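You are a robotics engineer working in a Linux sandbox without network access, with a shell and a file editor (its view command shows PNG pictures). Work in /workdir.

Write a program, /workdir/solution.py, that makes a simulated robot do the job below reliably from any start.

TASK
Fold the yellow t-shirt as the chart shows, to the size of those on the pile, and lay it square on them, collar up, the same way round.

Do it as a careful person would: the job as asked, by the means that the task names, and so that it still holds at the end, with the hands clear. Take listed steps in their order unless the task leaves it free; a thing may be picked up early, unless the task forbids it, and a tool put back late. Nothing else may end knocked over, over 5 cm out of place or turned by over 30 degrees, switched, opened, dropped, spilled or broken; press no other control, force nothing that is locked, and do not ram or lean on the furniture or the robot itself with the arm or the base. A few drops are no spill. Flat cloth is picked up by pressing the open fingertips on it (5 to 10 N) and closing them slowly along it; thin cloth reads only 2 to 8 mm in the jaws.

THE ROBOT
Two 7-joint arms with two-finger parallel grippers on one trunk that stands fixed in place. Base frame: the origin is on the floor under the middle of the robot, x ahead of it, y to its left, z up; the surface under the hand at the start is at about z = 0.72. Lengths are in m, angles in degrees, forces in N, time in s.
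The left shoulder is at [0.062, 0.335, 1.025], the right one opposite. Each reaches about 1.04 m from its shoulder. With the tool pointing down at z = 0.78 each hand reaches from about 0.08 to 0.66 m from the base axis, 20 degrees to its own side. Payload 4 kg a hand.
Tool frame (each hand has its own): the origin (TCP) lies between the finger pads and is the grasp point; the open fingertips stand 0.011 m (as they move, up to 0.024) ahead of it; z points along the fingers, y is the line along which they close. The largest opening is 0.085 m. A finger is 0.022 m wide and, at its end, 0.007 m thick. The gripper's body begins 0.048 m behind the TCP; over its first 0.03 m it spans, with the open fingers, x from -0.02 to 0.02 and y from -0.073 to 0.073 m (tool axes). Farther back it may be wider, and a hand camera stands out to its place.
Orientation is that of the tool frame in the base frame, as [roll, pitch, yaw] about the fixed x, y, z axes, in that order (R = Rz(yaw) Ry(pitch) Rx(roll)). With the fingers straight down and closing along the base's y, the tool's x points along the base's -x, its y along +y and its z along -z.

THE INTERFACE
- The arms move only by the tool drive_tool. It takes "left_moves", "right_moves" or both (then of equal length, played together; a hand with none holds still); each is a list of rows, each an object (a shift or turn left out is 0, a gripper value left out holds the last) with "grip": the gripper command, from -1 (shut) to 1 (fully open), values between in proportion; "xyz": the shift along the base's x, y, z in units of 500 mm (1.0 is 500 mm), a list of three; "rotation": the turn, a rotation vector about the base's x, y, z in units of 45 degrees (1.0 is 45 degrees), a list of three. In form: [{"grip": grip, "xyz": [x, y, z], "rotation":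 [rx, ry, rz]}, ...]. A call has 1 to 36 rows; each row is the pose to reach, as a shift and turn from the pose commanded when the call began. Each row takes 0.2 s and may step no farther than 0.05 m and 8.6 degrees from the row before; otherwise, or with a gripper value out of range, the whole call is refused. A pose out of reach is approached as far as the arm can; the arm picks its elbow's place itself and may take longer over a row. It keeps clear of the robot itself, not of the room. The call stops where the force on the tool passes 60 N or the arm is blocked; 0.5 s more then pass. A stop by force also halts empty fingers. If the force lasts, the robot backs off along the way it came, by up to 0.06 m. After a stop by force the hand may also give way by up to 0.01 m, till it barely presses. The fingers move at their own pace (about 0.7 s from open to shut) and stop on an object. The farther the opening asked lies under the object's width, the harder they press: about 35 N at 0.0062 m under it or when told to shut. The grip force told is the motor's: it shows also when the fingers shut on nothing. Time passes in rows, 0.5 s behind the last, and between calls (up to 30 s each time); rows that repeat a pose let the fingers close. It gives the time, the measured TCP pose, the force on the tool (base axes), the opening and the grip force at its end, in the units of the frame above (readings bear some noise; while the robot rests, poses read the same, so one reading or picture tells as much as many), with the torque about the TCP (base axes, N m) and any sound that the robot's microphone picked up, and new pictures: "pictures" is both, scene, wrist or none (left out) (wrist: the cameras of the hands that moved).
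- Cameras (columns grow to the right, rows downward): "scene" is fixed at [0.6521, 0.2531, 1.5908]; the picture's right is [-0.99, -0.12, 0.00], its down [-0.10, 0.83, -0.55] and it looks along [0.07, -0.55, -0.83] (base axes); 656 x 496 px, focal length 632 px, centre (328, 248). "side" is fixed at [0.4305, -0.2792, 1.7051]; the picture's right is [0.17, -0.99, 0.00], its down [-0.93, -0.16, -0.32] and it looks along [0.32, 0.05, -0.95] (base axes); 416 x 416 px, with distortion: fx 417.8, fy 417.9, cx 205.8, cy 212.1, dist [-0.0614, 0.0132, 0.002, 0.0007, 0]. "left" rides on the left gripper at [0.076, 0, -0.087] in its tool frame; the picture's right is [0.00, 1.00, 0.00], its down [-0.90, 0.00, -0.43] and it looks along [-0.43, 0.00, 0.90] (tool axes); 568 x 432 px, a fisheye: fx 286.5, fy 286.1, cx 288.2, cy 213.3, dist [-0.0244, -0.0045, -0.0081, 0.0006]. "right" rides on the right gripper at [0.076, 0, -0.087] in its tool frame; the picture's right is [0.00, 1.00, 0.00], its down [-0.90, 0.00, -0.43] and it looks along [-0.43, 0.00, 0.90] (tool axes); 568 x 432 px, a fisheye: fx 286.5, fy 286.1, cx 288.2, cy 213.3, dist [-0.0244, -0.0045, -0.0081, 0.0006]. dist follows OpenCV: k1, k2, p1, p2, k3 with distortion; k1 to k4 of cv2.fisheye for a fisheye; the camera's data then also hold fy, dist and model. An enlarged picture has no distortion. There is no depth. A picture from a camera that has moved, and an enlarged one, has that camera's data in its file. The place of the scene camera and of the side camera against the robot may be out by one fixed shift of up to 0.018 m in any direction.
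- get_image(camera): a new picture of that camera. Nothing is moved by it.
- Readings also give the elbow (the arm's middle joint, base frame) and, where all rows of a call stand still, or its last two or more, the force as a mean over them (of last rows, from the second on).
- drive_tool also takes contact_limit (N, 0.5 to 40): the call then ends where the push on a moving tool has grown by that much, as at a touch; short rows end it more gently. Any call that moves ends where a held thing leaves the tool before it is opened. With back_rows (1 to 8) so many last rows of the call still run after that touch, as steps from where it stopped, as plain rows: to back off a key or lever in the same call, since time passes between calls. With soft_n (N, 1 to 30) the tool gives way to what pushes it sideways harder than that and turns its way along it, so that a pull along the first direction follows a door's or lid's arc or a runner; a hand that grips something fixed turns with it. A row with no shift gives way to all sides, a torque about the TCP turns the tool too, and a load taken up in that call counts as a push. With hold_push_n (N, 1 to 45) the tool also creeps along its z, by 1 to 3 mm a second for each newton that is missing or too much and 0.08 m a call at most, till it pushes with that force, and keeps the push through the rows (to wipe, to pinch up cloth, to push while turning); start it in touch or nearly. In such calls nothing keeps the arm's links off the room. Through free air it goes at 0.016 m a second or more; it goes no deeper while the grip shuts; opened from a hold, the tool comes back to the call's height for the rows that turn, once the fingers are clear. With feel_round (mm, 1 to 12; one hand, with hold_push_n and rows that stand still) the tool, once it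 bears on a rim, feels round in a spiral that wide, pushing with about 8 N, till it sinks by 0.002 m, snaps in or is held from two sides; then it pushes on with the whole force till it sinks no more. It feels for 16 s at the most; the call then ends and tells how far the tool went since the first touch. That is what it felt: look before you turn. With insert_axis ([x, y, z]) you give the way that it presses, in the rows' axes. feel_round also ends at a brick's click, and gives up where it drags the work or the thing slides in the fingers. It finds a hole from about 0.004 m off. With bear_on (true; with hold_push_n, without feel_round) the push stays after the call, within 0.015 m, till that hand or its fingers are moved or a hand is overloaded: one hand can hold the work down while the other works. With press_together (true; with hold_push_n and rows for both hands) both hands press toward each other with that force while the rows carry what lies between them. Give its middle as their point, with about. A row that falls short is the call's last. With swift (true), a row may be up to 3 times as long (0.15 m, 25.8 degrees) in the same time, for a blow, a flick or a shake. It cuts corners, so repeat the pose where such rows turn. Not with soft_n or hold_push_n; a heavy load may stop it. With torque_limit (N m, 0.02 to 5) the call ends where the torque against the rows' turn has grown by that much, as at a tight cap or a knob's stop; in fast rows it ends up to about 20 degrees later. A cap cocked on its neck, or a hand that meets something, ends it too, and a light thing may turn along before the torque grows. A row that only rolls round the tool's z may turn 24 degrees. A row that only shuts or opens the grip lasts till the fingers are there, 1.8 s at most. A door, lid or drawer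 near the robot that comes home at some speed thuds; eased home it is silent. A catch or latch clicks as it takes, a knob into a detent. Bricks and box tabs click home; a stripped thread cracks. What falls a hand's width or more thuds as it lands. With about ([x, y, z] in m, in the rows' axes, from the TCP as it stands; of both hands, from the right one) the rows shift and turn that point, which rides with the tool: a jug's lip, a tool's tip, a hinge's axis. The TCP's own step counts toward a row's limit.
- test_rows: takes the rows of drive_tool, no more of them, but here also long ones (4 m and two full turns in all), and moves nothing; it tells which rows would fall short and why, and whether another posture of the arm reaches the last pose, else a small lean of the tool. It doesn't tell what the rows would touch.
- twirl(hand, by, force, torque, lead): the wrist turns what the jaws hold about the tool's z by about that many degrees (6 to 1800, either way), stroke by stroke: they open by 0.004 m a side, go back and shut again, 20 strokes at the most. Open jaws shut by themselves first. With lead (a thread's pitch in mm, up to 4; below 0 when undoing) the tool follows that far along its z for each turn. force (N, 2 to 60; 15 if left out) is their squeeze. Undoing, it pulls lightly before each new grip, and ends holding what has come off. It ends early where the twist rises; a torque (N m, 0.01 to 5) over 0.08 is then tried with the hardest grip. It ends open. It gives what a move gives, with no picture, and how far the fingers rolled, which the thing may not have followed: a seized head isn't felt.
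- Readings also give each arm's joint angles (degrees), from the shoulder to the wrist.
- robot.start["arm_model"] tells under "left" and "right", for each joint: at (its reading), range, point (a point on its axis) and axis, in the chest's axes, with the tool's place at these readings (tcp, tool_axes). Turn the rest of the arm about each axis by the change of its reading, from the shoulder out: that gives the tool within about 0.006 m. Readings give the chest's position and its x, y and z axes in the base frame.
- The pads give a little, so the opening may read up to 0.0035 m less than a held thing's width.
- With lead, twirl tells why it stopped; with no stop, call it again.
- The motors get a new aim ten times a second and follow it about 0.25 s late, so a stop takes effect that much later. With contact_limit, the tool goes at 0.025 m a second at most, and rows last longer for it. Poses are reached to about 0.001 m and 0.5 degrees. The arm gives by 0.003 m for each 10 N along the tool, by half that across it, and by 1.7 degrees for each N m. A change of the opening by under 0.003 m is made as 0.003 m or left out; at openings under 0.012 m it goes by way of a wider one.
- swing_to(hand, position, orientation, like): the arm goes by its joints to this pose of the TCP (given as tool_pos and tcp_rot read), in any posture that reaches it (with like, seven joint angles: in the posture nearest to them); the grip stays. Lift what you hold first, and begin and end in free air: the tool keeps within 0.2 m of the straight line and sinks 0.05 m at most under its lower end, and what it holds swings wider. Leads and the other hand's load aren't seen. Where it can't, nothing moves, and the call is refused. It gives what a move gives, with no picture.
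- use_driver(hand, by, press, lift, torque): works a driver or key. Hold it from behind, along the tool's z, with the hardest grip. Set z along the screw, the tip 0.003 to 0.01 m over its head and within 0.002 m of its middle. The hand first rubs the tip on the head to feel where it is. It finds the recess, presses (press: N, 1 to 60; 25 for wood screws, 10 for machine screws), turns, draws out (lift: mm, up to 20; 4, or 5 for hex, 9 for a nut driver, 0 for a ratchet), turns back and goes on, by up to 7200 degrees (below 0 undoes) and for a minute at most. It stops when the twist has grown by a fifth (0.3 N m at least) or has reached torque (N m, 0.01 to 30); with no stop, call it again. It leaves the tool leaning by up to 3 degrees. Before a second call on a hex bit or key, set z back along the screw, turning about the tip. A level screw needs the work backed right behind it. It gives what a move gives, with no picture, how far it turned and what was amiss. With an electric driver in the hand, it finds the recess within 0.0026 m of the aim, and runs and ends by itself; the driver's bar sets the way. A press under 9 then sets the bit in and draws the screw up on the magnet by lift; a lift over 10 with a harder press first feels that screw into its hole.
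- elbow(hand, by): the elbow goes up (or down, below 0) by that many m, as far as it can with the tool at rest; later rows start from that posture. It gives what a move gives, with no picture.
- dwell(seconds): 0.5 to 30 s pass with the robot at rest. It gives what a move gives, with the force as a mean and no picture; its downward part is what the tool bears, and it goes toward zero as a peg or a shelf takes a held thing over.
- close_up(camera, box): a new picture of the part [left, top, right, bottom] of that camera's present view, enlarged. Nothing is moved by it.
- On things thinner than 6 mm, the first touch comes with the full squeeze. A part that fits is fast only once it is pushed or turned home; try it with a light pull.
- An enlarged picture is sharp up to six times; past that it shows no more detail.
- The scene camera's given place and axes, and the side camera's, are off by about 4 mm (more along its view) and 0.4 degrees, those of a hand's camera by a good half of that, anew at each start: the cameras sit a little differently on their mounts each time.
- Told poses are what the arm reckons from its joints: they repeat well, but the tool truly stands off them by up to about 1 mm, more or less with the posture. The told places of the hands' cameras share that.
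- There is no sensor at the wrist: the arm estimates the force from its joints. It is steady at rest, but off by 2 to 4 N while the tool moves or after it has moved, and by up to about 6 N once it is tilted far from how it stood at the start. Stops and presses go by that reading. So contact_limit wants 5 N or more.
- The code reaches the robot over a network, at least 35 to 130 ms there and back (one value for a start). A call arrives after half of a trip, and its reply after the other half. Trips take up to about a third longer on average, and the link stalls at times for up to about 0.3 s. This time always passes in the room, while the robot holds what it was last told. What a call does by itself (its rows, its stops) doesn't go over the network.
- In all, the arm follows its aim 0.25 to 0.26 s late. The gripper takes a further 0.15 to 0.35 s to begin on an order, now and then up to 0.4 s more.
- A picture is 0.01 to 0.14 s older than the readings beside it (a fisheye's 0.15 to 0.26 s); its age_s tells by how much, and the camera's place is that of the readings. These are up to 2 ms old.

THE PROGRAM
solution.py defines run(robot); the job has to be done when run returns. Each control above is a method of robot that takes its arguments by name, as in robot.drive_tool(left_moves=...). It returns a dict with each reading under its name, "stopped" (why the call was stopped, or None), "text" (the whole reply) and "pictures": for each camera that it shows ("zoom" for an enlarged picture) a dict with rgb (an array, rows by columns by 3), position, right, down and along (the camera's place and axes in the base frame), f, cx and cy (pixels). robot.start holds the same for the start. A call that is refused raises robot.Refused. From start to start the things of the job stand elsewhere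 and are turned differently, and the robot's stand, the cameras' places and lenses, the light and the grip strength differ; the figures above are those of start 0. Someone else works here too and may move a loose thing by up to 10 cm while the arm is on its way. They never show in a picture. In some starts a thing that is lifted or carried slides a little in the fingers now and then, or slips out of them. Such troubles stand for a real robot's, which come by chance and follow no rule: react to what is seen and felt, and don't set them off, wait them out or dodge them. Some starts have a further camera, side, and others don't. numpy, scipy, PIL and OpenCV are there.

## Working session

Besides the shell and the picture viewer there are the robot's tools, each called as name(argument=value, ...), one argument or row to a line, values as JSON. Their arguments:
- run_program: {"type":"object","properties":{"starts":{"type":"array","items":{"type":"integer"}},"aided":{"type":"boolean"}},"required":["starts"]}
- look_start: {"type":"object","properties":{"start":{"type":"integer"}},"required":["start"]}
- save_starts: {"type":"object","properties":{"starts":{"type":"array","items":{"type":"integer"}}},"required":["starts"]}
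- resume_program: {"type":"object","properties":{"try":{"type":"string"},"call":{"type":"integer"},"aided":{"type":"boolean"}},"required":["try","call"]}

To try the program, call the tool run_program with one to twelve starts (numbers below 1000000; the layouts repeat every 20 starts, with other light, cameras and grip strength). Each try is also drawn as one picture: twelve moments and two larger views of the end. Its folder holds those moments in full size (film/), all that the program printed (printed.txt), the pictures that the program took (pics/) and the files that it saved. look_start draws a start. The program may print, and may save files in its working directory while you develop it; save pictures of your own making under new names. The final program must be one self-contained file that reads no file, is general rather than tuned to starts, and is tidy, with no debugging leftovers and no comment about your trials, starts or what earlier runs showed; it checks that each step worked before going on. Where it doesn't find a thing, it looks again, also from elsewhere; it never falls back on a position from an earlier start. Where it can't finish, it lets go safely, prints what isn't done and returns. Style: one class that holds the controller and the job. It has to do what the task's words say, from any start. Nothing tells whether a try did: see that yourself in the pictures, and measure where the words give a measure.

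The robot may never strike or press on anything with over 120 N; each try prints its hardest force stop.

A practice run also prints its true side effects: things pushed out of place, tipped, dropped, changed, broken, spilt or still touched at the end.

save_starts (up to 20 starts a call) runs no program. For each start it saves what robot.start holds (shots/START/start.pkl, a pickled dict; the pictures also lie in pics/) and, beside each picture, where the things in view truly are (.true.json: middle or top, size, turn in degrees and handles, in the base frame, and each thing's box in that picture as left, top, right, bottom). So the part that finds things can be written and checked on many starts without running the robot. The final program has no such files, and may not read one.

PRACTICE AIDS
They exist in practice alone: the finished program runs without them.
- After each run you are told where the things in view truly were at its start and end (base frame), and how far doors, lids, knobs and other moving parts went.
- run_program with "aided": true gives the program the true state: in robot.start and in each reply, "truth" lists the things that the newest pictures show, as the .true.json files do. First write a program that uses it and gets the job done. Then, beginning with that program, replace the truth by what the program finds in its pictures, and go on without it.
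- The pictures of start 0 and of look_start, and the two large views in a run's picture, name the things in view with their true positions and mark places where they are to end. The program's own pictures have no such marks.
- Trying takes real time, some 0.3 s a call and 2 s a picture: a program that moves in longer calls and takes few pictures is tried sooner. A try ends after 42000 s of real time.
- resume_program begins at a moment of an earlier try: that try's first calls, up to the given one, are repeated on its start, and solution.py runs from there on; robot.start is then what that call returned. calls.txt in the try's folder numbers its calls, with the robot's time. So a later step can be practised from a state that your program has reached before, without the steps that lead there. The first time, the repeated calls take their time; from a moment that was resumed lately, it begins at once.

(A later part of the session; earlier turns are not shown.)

View /workdir/runs/020_start75/film.png

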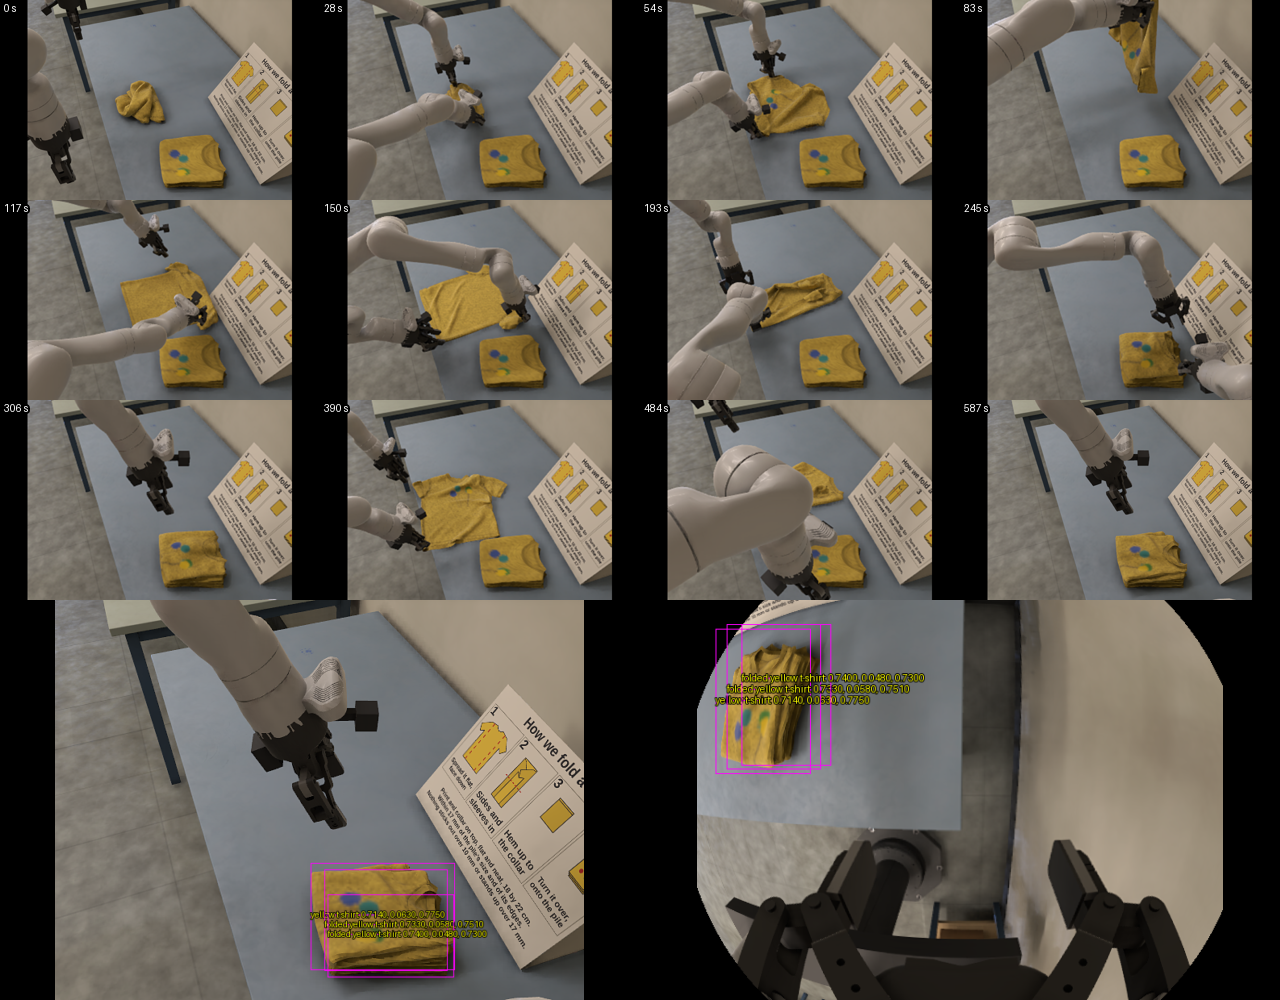

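```bash
cd /workdir && mkdir -p old/src20 && cp src/*.py old/src20/ && wc -l src/*.py && cat src/00_head.py src/10_vision.py
```

```text
  241 src/00_head.py
  330 src/10_vision.py
  147 src/20_motion.py
   76 src/30_survey.py
  288 src/40_spread.py
  346 src/50_fold.py
   26 src/60_job.py
 1454 total
"""Spread a crumpled t-shirt, fold it as the chart shows and lay it on the pile."""
import itertools
import math
from collections import namedtuple

import cv2
import numpy as np
from scipy import ndimage, optimize
from scipy.spatial.transform import Rotation

TABLE_Z = 0.72
HANDS = ("left", "right")
SIDE = {"left": 1, "right": -1}
OTHER = {"left": "right", "right": "left"}
SHOULDER = {"left": np.array([0.06, 0.33, 1.025]), "right": np.array([0.06, -0.33, 1.025])}
UPPER_ARM, FOREARM, WRIST_TO_TIP = 0.4208, 0.3143, 0.3333
CAMERA_ON_TOOL = np.array([0.076, 0.0, -0.087])
CAMERA_TILT = 25.4
WIDE = 0.085
PRESS = 0.0007
UP = np.array([0.0, 0.0, 1.0])

PILE_SIZE = (0.229, 0.189)
PILE_HEIGHT = 0.041
# The left half of a folded shirt's outline, as (toward the collar, to the left) from its middle.
FOLDED = np.array([(-0.112, 0), (-0.108, 0.083), (0.092, 0.093), (0.101, 0.065), (0.114, 0.048), (0.102, 0)])
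SHIRT_LENGTH = 0.447
SHIRT_HALF = 0.155
SLEEVE_TIP = (0.338, 0.26)
# A sleeve that ends nearer to the middle than this is tucked under, and needs a narrower crease to stay within the fold.
SHORT_SLEEVE = 0.178
HEAP_AREA = 0.04
HANG_HEIGHT = 0.48
CREASE = 0.092
# How far from the middle the hands aim each side's crease, at the hem and at the sleeve; and the hem's from the collar.
SIDE_CREASES = {-1: (0.091, 0.100), 1: (0.084, 0.091)}
HEM_CREASE = 0.252
CLAMP_INSET = 0.033
TAUTEN = 0.004
# How far the packet veers, in degrees, as it is drawn onto the pile.
VEER = -3
MOST_LAYS = 14
MOST_FOLDINGS = 6
# After so many seconds, a shirt that lies on the pile is not taken off again to be folded better.
PATIENCE = 1100
# The left half of the flat shirt's body, as (from the hem, from the middle): hem, armpit, shoulder, collar.
BODY = np.array([(0, 0), (0, SHIRT_HALF), (0.262, SHIRT_HALF), (0.398, 0.13), (0.432, 0.055), (SHIRT_LENGTH, 0.045), (0.436, 0)])
SHIRT = np.vstack([BODY[:3], [(0.25, 0.22), SLEEVE_TIP], BODY[3:]])
PRINT_AT = (0.305, 0.02)

# A hand's pose: the point between its fingertips; the heading of its camera when it stands upright; its slant
# (where the fingers point, as a level vector in degrees); its opening; the longest step of a row on the way there.
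Pose = namedtuple("Pose", "tip facing slant width step", defaults=(0.045,))
SLANTS = np.array([(x, y) for x in range(-99, 100, 3) for y in range(-99, 100, 3) if x * x + y * y <= 100 ** 2], float)

# The table seen from straight above, as masks on a grid whose cell [i, j] lies at origin + res * (i, j).
View = namedtuple("View", "origin res seen table cloth ink")
# The shirt in such a view: its mask, the places of the mask's cells, its area and the place of its print, if that shows.
Sight = namedtuple("Sight", "view mask points area ink")
# A folded shirt: the rectangle that it fills, and the places (ahead, left) of its cells in that rectangle's frame.
Box = namedtuple("Box", "frame length width points")

# The pile with the shirt on it: the sight of the whole; and in the pile's frame the places and heights of the shirt's
# cells, and the place of its neck, if that shows.
Stack = namedtuple("Stack", "whole points heights neck")

# A way of spreading the shirt by two corners: how far in from their tips they are pinched and how far the inner finger
# draws; how far the hands turn toward each other, and part as they let go; half their greatest distance; where in the
# lane the near end comes to lie; whether the hands lay the shirt away from the robot; and how far they first swing it out.
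Style = namedtuple("Style", "inset draw toe_in splay widest near away swing")
BY_HEAP = Style(0.018, 0.020, 20, 0, 0.20, 0.05, False, 0)
BY_CORNERS = Style(0.013, 0.016, 20, 0, 0.21, 0.02, False, 0)
BY_TOP = Style(0.013, 0.016, 20, 0, 0.21, -0.10, True, 0)
BY_HEM = Style(0.016, 0.012, 0, 40, 0.17, 0.032, False, 0.144)

# Ways of letting go, as rows of (way onward, rise, opening): one strokes the cloth's edge down, one lets it drop.
STROKE = ((0.002, 0, 0.028), (0.004, 0, 0.028), (0.006, 0, 0.028), (0.02, 0.001, 0.028), (0.04, 0.004, 0.028), (0.045, 0.04, 0.028))
DROP = ((0.002, 0, 0.02), (0.004, 0, 0.02), (0.007, 0, 0.02), (0.016, 0.002, 0.036), (0.024, 0.008, 0.05), (0.028, 0.045, 0.05))
LONG_STROKE = ((0.002, 0, 0.028), (0.004, 0.002, 0.028), (0.007, 0.004, 0.028), (0.024, 0.005, 0.028), (0.042, 0.005, 0.028), (0.06, 0.005, 0.028), (0.064, 0.05, 0.028))


class Setback(Exception):
    """A step did not work; the shirt has to be looked at afresh."""


class Miss(Setback):
    """The fingers closed without the cloth, which still lies much as it did."""


class OutOfReach(Setback):
    """No pose was found for a step, so nothing has moved."""


def first_possible(plan, choices):
    """The plan for the first of these choices that is within reach."""
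    for choice in choices[:-1]:
        try:
            return plan(choice)
        except OutOfReach:
            continue
    return plan(choices[-1])


def unit(v):
    v = np.asarray(v, float)
    return v / np.linalg.norm(v)


def along(angle):
    return np.array([math.cos(math.radians(angle)), math.sin(math.radians(angle))])


def angle_of(v):
    return math.degrees(math.atan2(v[1], v[0]))


def wrap(angle):
    return (angle + 180) % 360 - 180


def left_of(v):
    return np.array([-v[1], v[0]])


def place(frame, s, t=0.0):
    """The point s ahead and t to the left in a frame (x, y, heading)."""
    ahead = along(frame[2])
    return np.asarray(frame[:2]) + np.multiply.outer(s, ahead) + np.multiply.outer(t, left_of(ahead))


def local(frame, points):
    """Points as (ahead, left) in a frame."""
    ahead = along(frame[2])
    return (np.asarray(points) - frame[:2]) @ np.column_stack([ahead, left_of(ahead)])


def above(xy, height):
    return np.array([xy[0], xy[1], TABLE_Z + height])


def rotation_of(pose):
    slant = Rotation.from_rotvec([pose.slant[1], -pose.slant[0], 0], degrees=True)
    return slant * Rotation.from_euler("ZX", [pose.facing, 180], degrees=True)


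def finger_lead(width):
    """How far the fingertips stand ahead of the TCP at this opening."""
    return float(np.interp(width, [0, 0.02, 0.04, 0.06, WIDE], [0.0239, 0.0237, 0.0225, 0.0188, 0.011]))


def tcp_of(pose):
    return pose.tip - rotation_of(pose).apply(UP) * finger_lead(pose.width)


def shifted(pose, by, **changes):
    return pose._replace(tip=pose.tip + by, **changes)


def blend(a, b, f):
    return Pose(*(start + (end - start) * f for start, end in zip(a, b)))


def height_of(pose):
    """How high the fingers' lowest corner is."""
    return pose.tip[2] - TABLE_Z - np.abs(rotation_of(pose).as_matrix()[2, :2]) @ [0.011, pose.width / 2 + 0.007]


def resting(pose, xy, height, **changes):
    """The pose with the middle of the fingers over xy and their lowest corner this high."""
    pose = pose._replace(tip=above(xy, 0), **changes)
    return shifted(pose, UP * (height - height_of(pose)))


def bearing(hand, point):
    return angle_of(np.asarray(point)[:2] - SHOULDER[hand][:2])


def distance(hand, points):
    return np.linalg.norm(np.asarray(points)[..., :2] - SHOULDER[hand][:2], axis=-1)


def arm_axis(hand, tip, slants):
    """For each slant, points along the arm with its elbow up, the wrist's distance from the shoulder, and the points' radii."""
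    tilt = np.radians(np.linalg.norm(slants, axis=-1, keepdims=True))
    fingers = np.hstack([np.radians(slants) * np.sinc(tilt / math.pi), -np.cos(tilt)])
    wrist = tip - fingers * WRIST_TO_TIP
    span = np.linalg.norm(wrist - SHOULDER[hand], axis=1, keepdims=True)
    ahead = (wrist - SHOULDER[hand]) / span
    upward = UP - ahead * ahead[:, 2:]
    cosine = np.clip((UPPER_ARM ** 2 + span ** 2 - FOREARM ** 2) / (2 * UPPER_ARM * span), -1, 1)
    elbow = SHOULDER[hand] + UPPER_ARM * (cosine * ahead + np.sqrt(1 - cosine ** 2) * upward / np.linalg.norm(upward, axis=1, keepdims=True))
    points = [SHOULDER[hand] + (elbow - SHOULDER[hand]) * f for f in (0, 0.6, 0.8)]
    points += [elbow + (wrist - elbow) * f for f in (0, 0.25, 0.5, 0.75)]
    points += [tip - fingers * back for back in (WRIST_TO_TIP, 0.26, 0.19, 0.12, 0.06)]
    return np.stack(points, 1), span[:, 0], np.array([0.06] * 10 + [0.072, 0.04])


def strain(hand, tip, slants, other=None):
    """For each slant, how much the arm minds it at this point, beside the other hand's pose; infinite where it can't."""
    points, span, radii = arm_axis(hand, tip, slants)
    cost = np.where((span > 0.3) & (span < 0.726), 600 * np.maximum(span - 0.69, 0) + 300 * np.maximum(0.38 - span, 0), np.inf)
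    if other:
        apart = np.linalg.norm(points[:, :, None] - arm_axis(OTHER[hand], other.tip, other.slant[None])[0][0], axis=-1)
        gap = (apart - radii - radii[:, None]).min((1, 2))
        cost += np.where(gap > 0, 800 * np.maximum(0.035 - gap, 0), np.inf)
    return cost


def reach(hand, xy, height, facing, slant, most=66, step=0.045, other=None):
    """A shut hand's pose over xy within the arm's reach, with a slant as near to this one as can be."""
    slants = SLANTS[np.linalg.norm(SLANTS, axis=1) <= most]
    cost = strain(hand, above(xy, height + 0.008), slants, other) + np.linalg.norm(slants - slant, axis=1)
    if np.isinf(cost.min()):
        raise OutOfReach(f"the {hand} hand does not reach {np.round(xy, 2)}")
    return resting(Pose(None, facing, slants[np.argmin(cost)], 0.0, step), xy, height)


def far_first(spots):
    """The hands, beginning with the one that has to stretch more."""
    return sorted(spots, key=lambda hand: -distance(hand, spots[hand]))


def reach_together(wishes, most=66, step=0.045):
    """Poses for the hands' wishes (xy, height, facing, slant); the nearer hand makes way for the farther one."""
    poses = {}
    for hand in far_first({hand: wish[0] for hand, wish in wishes.items()}):
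        poses[hand] = reach(hand, *wishes[hand], most, step, poses.get(OTHER[hand]))
    return poses


def gripper_points(pose):
    """Points on the outside of a gripper with its camera."""
    back = np.arange(0, 0.15, 0.012)
    half = np.interp(back, [0, 0.04, 0.065, 0.10, 0.15], [pose.width / 2 + 0.007, pose.width / 2 + 0.025, 0.072, 0.072, 0.045])
    thick = np.interp(back, [0.05, 0.07, 0.10, 0.12], [0.012, 0.022, 0.022, 0.045])
    points = [np.column_stack([x * thick, y * half, -back]) for x in (-1, 1) for y in (-1, -0.5, 0, 0.5, 1)]
    return pose.tip + rotation_of(pose).apply(np.vstack([*points, [(0.10, y, -0.10) for y in (-0.03, 0, 0.03)]]))


def gap_between(a, b):
    return np.linalg.norm(gripper_points(a)[:, None] - gripper_points(b), axis=-1).min()


# ---- pictures ----

def project(picture, points):
    """Where points fall in a hand's picture (column, row), and whether they show there clear of the fingers."""
    offset = points - picture["position"]
    x, y, z = (offset @ picture[axis] for axis in ("right", "down", "along"))
    if picture.get("model") == "fisheye":
        radius = np.hypot(x, y) + 1e-9
        theta = np.arctan2(radius, z)
        scale = theta * np.polyval([*picture["dist"][::-1], 1], theta ** 2) / radius
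        shown = theta < 0.95
    else:
        scale = 1 / np.maximum(z, 0.01)
        shown = z > 0.01
    column = picture["f"] * x * scale + picture["cx"]
    row = picture.get("fy", picture["f"]) * y * scale + picture["cy"]
    rows, columns = picture["rgb"].shape[:2]
    shown &= (column > 1) & (column < columns - 2) & (row > 1) & (row < rows - 2)
    if picture.get("fingers_shut"):
        shown &= y < 0.125 * z + 0.7 * np.maximum(np.abs(x) - 0.2 * z, 0)
    else:
        shown &= (y < 0.125 * z) | ((np.abs(x) < 0.30 * z) & (y < 0.38 * z))
    return column, row, shown


def top_view(picture, centre, half, res, height=0.002):
    """Sort what a picture shows on the plane at this height into table, yellow cloth and the blue of a print."""
    origin = np.asarray(centre, float) - half
    steps = np.arange(round(2 * half / res) + 1) * res
    x, y = np.meshgrid(origin[0] + steps, origin[1] + steps, indexing="ij")
    column, row, seen = project(picture, np.dstack([x, y, np.full_like(x, TABLE_Z + height)]))
    rgb = cv2.GaussianBlur(picture["rgb"].astype(np.float32), (0, 0), 0.9)
    rgb = cv2.remap(rgb, column.astype(np.float32), row.astype(np.float32), cv2.INTER_LINEAR)
    if not seen.any():
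        return View(origin, res, seen, seen, seen, seen)
    blueness = np.log((rgb[..., 2] + 4) / (rgb[..., 0] + 4))
    light = rgb[..., 0] / np.percentile(rgb[..., 0][seen], 70)
    bluest = np.sort(blueness[seen & (light > 0.45)])
    level = bluest[max(len(bluest) // 2, len(bluest) - round(0.08 / res ** 2))]
    return View(origin, res, seen, seen & (np.abs(blueness - level) < 0.10) & (light > 0.3),
                seen & (blueness < level - 0.58), seen & (blueness > level + 0.22))


def shade_of(picture):
    return np.log(cv2.GaussianBlur(picture["rgb"].astype(np.float32).sum(2), (0, 0), 0.7) + 10)


def laid_out(image, picture, places, height):
    """What an image, taken as this picture was, shows at these places on the plane at this height."""
    points = np.dstack([places, np.full(places.shape[:2], TABLE_Z + height)])
    return cv2.remap(image, *np.float32(project(picture, points)[:2]), cv2.INTER_LINEAR)


def relief(pictures, view):
    """The height of the cloth at each cell of a view: that at which the pictures' grain agrees best, where it does agree."""
    def blurred(image, sigma):
        return cv2.GaussianBlur(image, (0, 0), sigma)

    def on_cloth(picture, flat, height):
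        camera = picture["position"]
        behind = camera[:2] + (places - camera[:2]) / (1 - height / (camera[2] - TABLE_Z))
        return sample(flat, flat.cloth | ~flat.seen, behind) > 0.5

    places = cells_of(view, np.ones_like(view.seen)).reshape(*view.seen.shape, 2)
    flats = [top_view(picture, places.mean((0, 1)), 0.3, view.res, 0) for picture in pictures]
    flats = [flat._replace(cloth=morph(ndimage.binary_fill_holes(flat.cloth | flat.ink), cv2.MORPH_DILATE, 1)) for flat in flats]
    grains = [shade - blurred(shade, 4) for shade in map(shade_of, pictures)]
    heights = np.arange(0.02, 0.13, 0.002)
    agreement = []
    for height in heights:
        seen = [laid_out(grain, picture, places, height) for picture, grain in zip(pictures, grains)]
        seen = [grain / np.sqrt(blurred(grain ** 2, 2) + 1e-5) for grain in seen]
        inside = np.all([on_cloth(picture, flat, height) for picture, flat in zip(pictures, flats)], 0)
        agreement.append(inside * blurred(np.mean([a * b for a, b in itertools.combinations(seen, 2)], 0), 4))
    return np.where(np.max(agreement, 0) > 0.3, heights[np.argmax(agreement, 0)], 0.0)


def find_neck(pictures, frame, height):
    """Where in a folded shirt's frame the back of its neck lies, going by the dark seam of its collar; None if that does not show."""
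    steps = np.arange(-160, 160) * 0.001
    places = place(frame, *np.meshgrid(steps, steps, indexing="ij"))
    shade = np.mean([laid_out(shade_of(picture), picture, places, height) for picture in pictures], 0)
    bends = [1000 * ndimage.gaussian_filter(shade, 1.7, order) for order in ((2, 0), (1, 1), (0, 2))]
    arc = np.radians(np.linspace(-85, 85, 41))
    best = (0.72, None)
    for half, depth, pointed, turn in itertools.product((48, 53, 58), (50, 57, 64), (0.2, 0.7), (-12, 0, 12)):
        seam = place((0, 0, turn), depth * (1 - np.cos(arc) + pointed * np.cos(arc) * (1 - np.cos(arc))) - 59, half * np.sin(arc))
        score = 0
        for (i, j), (a, b) in zip(np.round(seam).astype(int), map(unit, np.gradient(seam, axis=0))):
            window = np.s_[205 + i:295 + i, 100 + j:220 + j]
            score += np.tanh(b * b * bends[0][window] - 2 * a * b * bends[1][window] + a * a * bends[2][window]) / len(arc)
        if score.max() > best[0]:
            best = (score.max(), steps[np.add(np.unravel_index(score.argmax(), score.shape), (205, 100))])
    return best[1]


def disc(radius):
    size = 2 * max(1, round(radius)) + 1
    return cv2.getStructuringElement(cv2.MORPH_ELLIPSE, (size, size))


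def morph(mask, operation, radius):
    return cv2.morphologyEx(mask.astype(np.uint8), operation, disc(radius)) > 0


def cells_of(view, mask):
    return view.origin + view.res * np.argwhere(mask)


def sample(view, image, points):
    index = np.moveaxis((np.asarray(points) - view.origin) / view.res, -1, 0)
    return ndimage.map_coordinates(image.astype(np.float32), index.reshape(2, -1), order=1).reshape(index.shape[1:])


def distances_from(view, mask):
    """How far each cell lies outside a mask; below 0 inside it."""
    return (ndimage.distance_transform_edt(~mask) - ndimage.distance_transform_edt(mask)) * view.res


def hull_mask(view, points):
    corners = cv2.convexHull(np.round(16 * (points - view.origin) / view.res).astype(np.int32)[:, ::-1].copy())
    return cv2.fillConvexPoly(np.zeros(view.seen.shape, np.uint8), corners, 1, shift=4) > 0


def largest(mask):
    labels, count = ndimage.label(mask)
    return labels == 1 + np.argmax(np.bincount(labels.ravel())[1:]) if count else mask


def rectangle(frame, length, width):
    return place(frame, np.array([1, 1, -1, -1]) * length / 2, np.array([1, -1, -1, 1]) * width / 2)


def best_frame(cost, guess):
    simplex = guess + np.vstack([np.zeros(3), np.diag([0.01, 0.01, 5])])
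    return optimize.minimize(cost, guess, method="Nelder-Mead", options={"initial_simplex": simplex, "xatol": 1e-3, "fatol": 1e-4}).x


def outline(half, spacing=0.008):
    """Points along the outline that has this left half, and the outward direction at each."""
    corners = np.vstack([half, half[-2::-1] * (1, -1)])
    points, normals = [], []
    for a, b in zip(corners, corners[1:]):
        count = math.ceil(np.linalg.norm(b - a) / spacing)
        points += [a + (b - a) * (k + 0.5) / count for k in range(count)]
        normals += [left_of(unit(b - a))] * count
    return np.array(points), np.array(normals)


def find_pile(picture, centre, half, res):
    """The frame (middle, heading of the collar) of the printed thing that has a folded shirt's outline, and its fit."""
    view = top_view(picture, centre, half, res, PILE_HEIGHT - 0.011)
    solid = ndimage.binary_fill_holes(view.cloth | view.ink)
    blurred = cv2.GaussianBlur(solid.astype(np.float32), (0, 0), 0.005 / res)
    points, normals = outline(FOLDED)
    camera = picture["position"]

    def fit(frame):
        edge, outward = place(frame, *points.T), place((0, 0, frame[2]), *normals.T)
        foot = (camera[:2] - edge) * 0.02 / (camera[2] - TABLE_Z)
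        edge += foot * ((foot * outward).sum(1) > 0)[:, None]
        return np.mean(sample(view, blurred, edge - 0.007 * outward) - sample(view, blurred, edge + 0.007 * outward))

    best = (None, 0.0)
    prints, count = ndimage.label(morph(view.ink & morph(solid, cv2.MORPH_ERODE, 0.02 / res), cv2.MORPH_DILATE, 0.012 / res))
    for label in range(1, count + 1):
        spot = cells_of(view, prints == label).mean(0)
        guess = max((np.append(place((*spot, heading), s, t), heading) for heading in range(-180, 180, 10)
                     for s in (0.045, 0.06) for t in (-0.02, -0.005)), key=fit)
        frame = best_frame(lambda frame: -fit(frame), guess)
        if fit(frame) > best[1]:
            best = (frame, fit(frame))
    return best


def pile_mask(view, picture, pile):
    """The cells of a view of the table that the pile covers or hides."""
    corners = rectangle(pile, PILE_SIZE[0] + 0.02, PILE_SIZE[1] + 0.02)
    camera = picture["position"]
    spread = (camera[2] - TABLE_Z) / (camera[2] - TABLE_Z - PILE_HEIGHT)
    return hull_mask(view, np.vstack([corners, camera[:2] + (corners - camera[:2]) * spread]))


def front_edge(view, top, beside):
    """The table's edge toward the robot, as a frame on it that heads into the table."""
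    points = cells_of(view, top & morph(beside, cv2.MORPH_DILATE, 1.5))
    points = points[np.linalg.norm(points, axis=1) < 0.9]
    best = np.zeros(len(points), bool)
    for heading in np.arange(-80, 80, 0.5):
        depth = points @ along(heading)
        counts, bins = np.histogram(depth, np.arange(0.0, 0.8, 0.008))
        near = np.abs(depth - bins[np.argmax(counts)] - 0.004) < 0.008
        if near.sum() > best.sum():
            best = near
    if best.sum() * view.res < 0.3:
        return None
    middle = points[best].mean(0)
    normal = np.linalg.svd(points[best] - middle, full_matrices=False)[2][1]
    return np.append(middle, angle_of(normal * np.sign(normal @ middle)))


def plan_lane(view, room, edge, pile, shirt):
    """Where to spread the shirt: the frame of its hem at which both hands have the most reach and room to spare."""
    hems = np.stack(np.meshgrid(np.arange(0.3, 0.8, 0.005), np.arange(-0.7, 0.7, 0.005)), -1).reshape(-1, 2)
    hems = hems[np.abs(local(edge, hems)[:, 0] - 0.07) < 0.12]
    beside = (*pile[:2], edge[2])
    hems = hems[local(beside, hems)[:, 1] * np.sign(local(beside, shirt)[1]) > 0.2]
    s, t = (grid.ravel() for grid in np.meshgrid(np.linspace(0, SHIRT_LENGTH, 12), np.linspace(-1, 1, 7)))
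    body, sleeves = (t * np.interp(s, [0.0, 0.18, 0.34, SHIRT_LENGTH], half) for half in ([0.175, 0.175, 0.165, 0.06], [0.175, 0.2, 0.24, 0.1]))
    best = (-np.inf,)
    for heading in range(-44, 41, 4):
        def at(s, t):
            return hems + place((0, 0, heading), s, t)

        def clearance(t):
            return sample(view, room, hems[:, None] + place((0, 0, heading), s, t)).min(1)

        lay = [1.045 - distance(hand, at(SHIRT_LENGTH - 0.03, SIDE[hand] * 0.135)) for hand in HANDS]
        pick = [0.98 - distance(hand, at(0.31, SIDE[hand] * 0.135)) for hand in HANDS]
        fold = [1.0 - np.min([np.maximum(distance(hand, at(0.02, side * 0.14)), distance(OTHER[hand], at(0.335, side * 0.215)))
                               for hand in HANDS], 0) for side in (1, -1)]
        inside = [local(edge, at(0, side * SHIRT_HALF))[:, 0] - 0.005 for side in (1, -1)]
        spare = clearance(sleeves) + 0.01
        clear = [2 * clearance(body), np.maximum(spare, 0.5 * spare)]
        margins = np.array([np.min(margin, 0) for margin in (lay, pick, fold, inside, clear)])
        askew = np.radians(np.abs(np.degrees(np.arctan2(*at(0.2, 0).T[::-1])) - heading))
        score = np.minimum(margins.min(0), 0.025) + 4 * np.minimum(margins.min(0), 0.005) - 0.03 * askew ** 2
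        score += 0.2 * np.minimum(margins, [[0.06], [0.1], [0.1], [0.04], [0.06]]).sum(0)
        i = np.argmax(score)
        if score[i] > best[0]:
            best = (score[i], np.append(hems[i], heading), margins[:, i])
    return best[1:]


def sight_of(view, cloth):
    """The largest piece of this cloth."""
    mask = ndimage.binary_fill_holes(largest(morph(cloth, cv2.MORPH_OPEN, 2)))
    ink = cells_of(view, largest(view.ink & morph(mask, cv2.MORPH_ERODE, 2)))
    return Sight(view, mask, cells_of(view, mask), mask.sum() * view.res ** 2, ink.mean(0) if len(ink) * view.res ** 2 > 2e-4 else None)


def widest_pair(points):
    """The two points of an outline that lie farthest apart."""
    hull = cv2.convexHull(points.astype(np.float32))[:, 0].astype(float)
    i, j = np.unravel_index(np.argmax(np.linalg.norm(hull[:, None] - hull, axis=2)), (len(hull),) * 2)
    return hull[i], hull[j]


def corner_at(points, tip):
    """A corner of the cloth: its tip, and the heading in which it sticks out."""
    return tip, angle_of(tip - points[np.linalg.norm(points - tip, axis=1) < 0.04].mean(0))


def corner_toward(points, heading):
    return corner_at(points, points[np.argmax(points @ along(heading))])


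def outermost(points, s, side):
    """How far to this side points (s, t) reach at this station."""
    near = np.abs(points[:, 0] - s) < 0.006
    return (side * points[near, 1]).max() if near.any() else 0.0


def end_of(points, t, end):
    """How far ahead (end 1) or back (end -1) points (s, t) reach on this line."""
    return end * outermost(points[:, ::-1], t, end)


def match_shirt(sight):
    """The frame of the flat shirt whose outline best follows the cloth's, if only in part, and the length over which it does."""
    res, half, middle = 0.005, 66, 0.22
    shrink = sight.view.res / res
    small = cv2.GaussianBlur(cv2.resize(sight.mask.astype(np.float32), None, fx=shrink, fy=shrink, interpolation=cv2.INTER_AREA), (0, 0), 0.8)
    places = sight.view.origin + (np.moveaxis(np.indices(small.shape), 0, -1) + 0.5) * res - sight.view.res / 2
    points, normals = outline(SHIRT - (middle, 0), res)
    best = (None, -np.inf)
    for heading in range(-180, 180, 4):
        def cells(points):
            return np.round(place((0, 0, heading), *points.T) / res + half).astype(np.int32)

        kernel = cv2.fillPoly(np.zeros((2 * half + 1,) * 2, np.float32), [cells(points)[:, ::-1].copy()], 5 * res ** 2)
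        for inside in (1, -1):
            np.add.at(kernel, tuple(cells(points - inside * 0.008 * normals).T), inside * res)
        score = cv2.filter2D(small, -1, kernel, borderType=cv2.BORDER_CONSTANT) - 5 * sight.area
        if sight.ink is not None:
            print_at = places + place((0, 0, heading), PRINT_AT[0] - middle, PRINT_AT[1])
            score -= 5 * np.maximum(np.linalg.norm(print_at - sight.ink, axis=2) - 0.03, 0)
        cell = np.unravel_index(score.argmax(), score.shape)
        if score[cell] > best[1]:
            best = (np.append(place((*places[cell], heading), -middle), heading), score[cell])
    return best


def fit_shirt(sight, heading, sides=(1, -1)):
    """The frame (middle of the hem, heading of the collar) of a shirt whose named sides lie spread, and its outline's error."""
    outside = distances_from(sight.view, sight.mask)
    across = np.linspace(-0.12 if -1 in sides else -0.06, 0.12 if 1 in sides else 0.06, 17)
    s = np.concatenate([*(np.linspace(0.05, 0.22, 9) for _ in sides), np.interp(np.abs(across), BODY[:2:-1, 1], BODY[:2:-1, 0])])
    t = np.concatenate([*(np.full(9, side * SHIRT_HALF) for side in sides), across])

    def offsets(frame):
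        return sample(sight.view, outside, place(frame, s, t))

    def cost(frame):
        return np.log1p((offsets(frame) / 0.006) ** 2).mean()

    guesses = []
    for turned in heading + np.arange(-40, 41, 5):
        frame = (*sight.points.mean(0), turned)
        guesses.append(np.append(place(frame, local(frame, sight.points)[:, 0].max() - SHIRT_LENGTH, -0.04 * sum(sides)), turned))
    frame = best_frame(cost, min(guesses, key=cost))
    return frame, math.sqrt(np.mean(offsets(frame) ** 2))


def fit_box(points, heading):
    """The rectangle that best fits a folded thing lying about this way."""
    def extent(turned):
        return np.percentile(local((0, 0, turned), points), [2, 98], axis=0)

    heading = min(heading + np.arange(-40, 40.5, 0.5), key=lambda turned: np.prod(np.diff(extent(turned), axis=0)))
    low, high = extent(heading)
    frame = np.append(place((0, 0, heading), *(low + high) / 2), heading)
    return Box(frame, *(high - low) / 0.96, local(frame, points))


def overhang(box):
    """How far a box's points stand out over it: behind it, to its right, ahead of it and to its left."""
    return np.concatenate([-box.points.min(0), box.points.max(0)]) - np.tile([box.length, box.width], 2) / 2
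```

```bash
cd /workdir && cat src/20_motion.py src/30_survey.py
```

```text
def is_face_up(stack):
    return stack.whole.ink is not None and len(stack.points) > 5000


def edges_of(stack):
    """How far the shirt reaches out over the pile's edges, at two places each: behind, to the right, ahead and to the left."""
    behind, ahead = ([end * end_of(stack.points, t, end) - s for t in (-0.055, 0.055)] for end, s in ((-1, 0.114), (1, 0.104)))
    right, left = ([outermost(stack.points, s, side) - 0.094 for s in (-0.07, 0.05)] for side in (-1, 1))
    return np.array([behind, right, ahead, left])


class ShirtFolder:
    def __init__(self, robot):
        self.robot = robot
        self.reply = robot.start
        self.aim = {hand: self.measured(hand, WIDE) for hand in HANDS}
        self.ahead = {hand: bearing(hand, self.aim[hand].tip) for hand in HANDS}
        self.edge = self.pile = self.lane = self.room = self.shirt_at = None
        self.heaped = True

    # ---- moving the arms ----

    def measured(self, hand, width):
        rot = Rotation.from_euler("xyz", self.reply[hand + "_tcp_rot"], degrees=True)
        fingers = rot.apply(UP)
        slant = along(angle_of(fingers)) * math.degrees(math.acos(np.clip(-fingers[2], -1, 1)))
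        pose = Pose(np.array(self.reply[hand + "_tool_pos"]) + fingers * finger_lead(width), 0.0, slant, width)
        facing = -(rotation_of(pose).inv() * rot).as_rotvec(degrees=True)[2]
        return pose._replace(facing=bearing(hand, pose.tip) + wrap(facing - bearing(hand, pose.tip)))

    def drive(self, rows, **options):
        """Send rows of poses; True if they all ran and the hands got to the last."""
        moves = {}
        for hand, poses in rows.items():
            start = self.aim[hand]
            moves[hand + "_moves"] = [
                {"grip": float(np.clip(2 * pose.width / WIDE - 1, -1, 1)),
                 "xyz": ((tcp_of(pose) - tcp_of(start)) / 0.5).tolist(),
                 "rotation": ((rotation_of(pose) * rotation_of(start).inv()).as_rotvec() / (math.pi / 4)).tolist()}
                for pose in poses]
        self.reply = self.robot.drive_tool(**moves, **options)
        arrived = not self.reply["stopped"]
        for hand, poses in rows.items():
            got = self.measured(hand, poses[-1].width)
            arrived &= np.linalg.norm(got.tip - poses[-1].tip) < 0.025
            arrived &= (rotation_of(got) * rotation_of(poses[-1]).inv()).magnitude() < 0.15
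        for hand, poses in rows.items():
            self.aim[hand] = poses[-1] if arrived and not options else self.measured(hand, poses[-1].width)
        return bool(arrived)

    @staticmethod
    def rows_needed(a, b):
        turn = 4 * max((rotation_of(blend(a, b, f + 0.25)) * rotation_of(blend(a, b, f)).inv()).magnitude() for f in (0, 0.375, 0.75))
        sway = 0.024 * turn + 1.6 * abs(finger_lead(b.width) - finger_lead(a.width))
        way = np.linalg.norm(b.tip - a.tip)
        return max(1, math.ceil(max(way / b.step, (way + sway) / 0.049, turn / 0.143) - 1e-6))

    def move(self, paths, **options):
        """Take the hands through their poses in step with each other."""
        rows = {hand: [] for hand in paths}
        last = {hand: self.aim[hand] for hand in paths}
        for i in range(max(len(path) for path in paths.values())):
            goal = {hand: path[min(i, len(path) - 1)] for hand, path in paths.items()}
            count = max(self.rows_needed(last[hand], goal[hand]) for hand in paths)
            for hand in paths:
                rows[hand] += [blend(last[hand], goal[hand], (k + 1) / count) for k in range(count)]
            last = goal
        total = len(next(iter(rows.values())))
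        return all(self.drive({hand: poses[i:i + 36] for hand, poses in rows.items()}, **options)
                   for i in range(0, total, 36))

    def go(self, paths, **options):
        if not self.move(paths, **options):
            raise Setback(self.reply["stopped"] or "an arm fell short")

    def travel(self, paths):
        """Take the hands up and then through free air to these poses; one after the other where the arms are in each other's way."""
        def arrives(hands):
            return self.move({hand: [self.clear_of_table(hand), *paths[hand]] for hand in hands})

        if arrives(paths) or any(not self.reply["stopped"] and all([arrives([hand]) for hand in HANDS]) for _ in range(2)):
            return
        raise Setback(self.reply["stopped"] or "an arm fell short")

    def go_pairs(self, *pairs):
        self.go({hand: [pair[hand] for pair in pairs] for hand in HANDS})

    def swing(self, hand, pose):
        """Go to a pose in free air with the elbow up, where it is clear of the walls and of the other arm."""
        like = [-SIDE[hand] * bearing(hand, pose.tip), 15, 0, 85, 0, 55, 0]
        try:
            self.reply = self.robot.swing_to(hand=hand, position=tcp_of(pose._replace(width=self.aim[hand].width)).tolist(),
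                                             orientation=rotation_of(pose).as_euler("xyz", degrees=True).tolist(), like=like)
        except self.robot.Refused:
            return False
        self.aim[hand] = self.measured(hand, self.aim[hand].width)
        return not self.reply["stopped"]

    def straighten(self, hand):
        """Bring the elbow back up where it has wandered to the side."""
        if abs(self.reply[hand + "_joint angles"][2]) > 35:
            self.swing(hand, self.aim[hand])

    @staticmethod
    def camera_pose(position, heading, pitch):
        """The pose that puts a hand's camera here, looking pitch degrees up from straight down."""
        pose = Pose(np.array(position), heading, along(heading) * (pitch + CAMERA_TILT), WIDE)
        return shifted(pose, -rotation_of(pose).apply(CAMERA_ON_TOOL - UP * finger_lead(WIDE)))

    def picture(self, hand):
        return {**self.robot.get_image(camera=hand)["pictures"][hand], "fingers_shut": self.aim[hand].width < 0.01}

    def parked(self, hand, busy):
        """A pose of waiting, well to its own side of the place where the other hand is busy."""
        aside = max(local(self.edge, busy)[1] + SIDE[hand] * 0.45, local(self.edge, self.pile[:2])[1] - 0.38)
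        aside -= local(self.edge, SHOULDER[hand][:2])[1]
        heading = self.edge[2] + math.degrees(math.asin(np.clip(aside / 0.54, -0.95, 0.95)))
        heading = SIDE[hand] * np.clip(SIDE[hand] * heading, -25, 60)
        return Pose(above(SHOULDER[hand][:2] + 0.54 * along(heading), 0.32), heading, 10 * along(heading), WIDE)

    def clear_of_table(self, hand):
        pose = self.aim[hand]
        return pose._replace(tip=above(pose.tip, max(0.10, pose.tip[2] - TABLE_Z)), step=0.045)

    def from_pile(self, points):
        return np.linalg.norm(np.maximum(np.abs(local(self.pile, points)) - np.array(PILE_SIZE) / 2, 0), axis=-1)

    def clear_of_pile(self, pose, by=0.006):
        points = gripper_points(pose)
        return not ((self.from_pile(points[:, :2]) < 0.012) & (points[:, 2] < TABLE_Z + PILE_HEIGHT + by)).any()

    def clear_of_things(self, pose):
        """Whether the fingers keep off what else lies on the table."""
        points = gripper_points(pose)
        return (sample(*self.room, points[:, :2])[points[:, 2] < TABLE_Z + 0.015] > 0.004).all()

    def over_pile(self, pose):
        """The pose, raised as far as it takes to clear the pile."""
        while not self.clear_of_pile(pose):
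            pose = shifted(pose, UP * 0.005)
        return pose

    @staticmethod
    def nearest_hand(*spots):
        return min(HANDS, key=lambda hand: max(distance(hand, spot) for spot in spots))

    # ---- finding the table, the pile and the shirt ----

    def survey(self):
        """Look over the table till its edge, the pile and the shirt are found, and choose the lane for the work."""
        pictures = []
        for turned in (0, 20, -12):
            def lookout(hand, reach, pitch):
                heading = self.ahead[hand] + turned
                return self.camera_pose(above(SHOULDER[hand][:2] + reach * along(heading), 0.50), heading, pitch)

            for hand in HANDS[::-1 if turned < 0 else 1]:
                self.swing(hand, lookout(hand, 0.50, 0))
            pictures += [self.picture(hand) for hand in HANDS]
            self.move({hand: [lookout(hand, 0.58, 20)] for hand in HANDS})
            pictures += [self.picture(hand) for hand in HANDS]
            if self.map_table(pictures):
                return
        raise Setback("the table, the pile and the shirt are not all in sight")

    def map_table(self, pictures):
        centre, half, res = (0.6, 0.0), 0.95, 0.004
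        pile, fit = max((find_pile(picture, centre, half, res) for picture in pictures), key=lambda found: found[1])
        views = [top_view(picture, centre, half, res) for picture in pictures]
        view = views[0]
        table = largest(morph(np.any([v.table for v in views], 0), cv2.MORPH_OPEN, 5))
        cloth = np.any([v.cloth | v.ink for v in views], 0)
        edge = front_edge(view, table, morph(np.any([v.seen & ~v.table for v in views], 0) & ~table & ~cloth, cv2.MORPH_OPEN, 4))
        if fit < 0.5 or edge is None:
            return False
        inward = local(edge, cells_of(view, np.ones_like(table)))[:, 0].reshape(table.shape)
        labels, _ = ndimage.label(cloth & (inward > -0.05) & (inward < 0.62))
        on_table = np.isin(labels, labels[morph(table, cv2.MORPH_DILATE, 3) & (labels > 0)])
        shirt = sight_of(view, on_table & ~np.any([pile_mask(view, picture, pile) for picture in pictures], 0))
        if shirt.area < 0.008:
            return False
        taken = morph((inward > 0.03) & ~table & ~on_table, cv2.MORPH_OPEN, 5)
        blocked = taken | hull_mask(view, rectangle(pile, PILE_SIZE[0] + 0.01, PILE_SIZE[1] + 0.01))
        self.pile, self.edge, self.shirt_at = pile, edge, shirt.points.mean(0)
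        self.room = view, distances_from(view, taken & np.any([v.seen for v in views], 0))
        self.lane, self.margins = plan_lane(view, distances_from(view, blocked), edge, pile, self.shirt_at)
        return True

    def look_from(self, hand, xy, height, heading, pitch):
        self.travel({hand: [self.camera_pose(above(xy, height), heading, pitch)], OTHER[hand]: [self.parked(OTHER[hand], xy)]})
        for arm in HANDS:
            self.straighten(arm)
        return self.picture(hand)

    def shirt_in(self, picture, middle, thick):
        view = top_view(picture, middle, 0.45, 0.002, thick)
        return sight_of(view, (view.cloth | view.ink) & ~pile_mask(view, picture, self.pile))

    def see_shirt(self, middle=None, thick=0.004, height=0.54):
        """The shirt from above, looked for round this place, else in the lane, and then all over the table."""
        middle = place(self.lane, 0.21) if middle is None else middle
        for _ in range(2):
            xy = middle - 0.26 * height * along(self.lane[2])
            sight = self.shirt_in(self.look_from(self.nearest_hand(middle), xy, height, self.lane[2], -3), middle, thick)
            if sight.area > 0.012:
                return sight
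            self.survey()
            middle = self.shirt_at
        raise Setback("the shirt is not in sight")

    def see_pile(self):
        hand = self.nearest_hand(self.pile)
        heading = bearing(hand, self.pile)
        return self.look_from(hand, self.pile[:2] - 0.06 * along(heading), 0.46, heading, 0)

    def find_pile_again(self):
        pile, fit = find_pile(self.see_pile(), self.pile[:2], 0.3, 0.002)
        if fit < 0.5:
            self.survey()
        else:
            self.pile = pile
```

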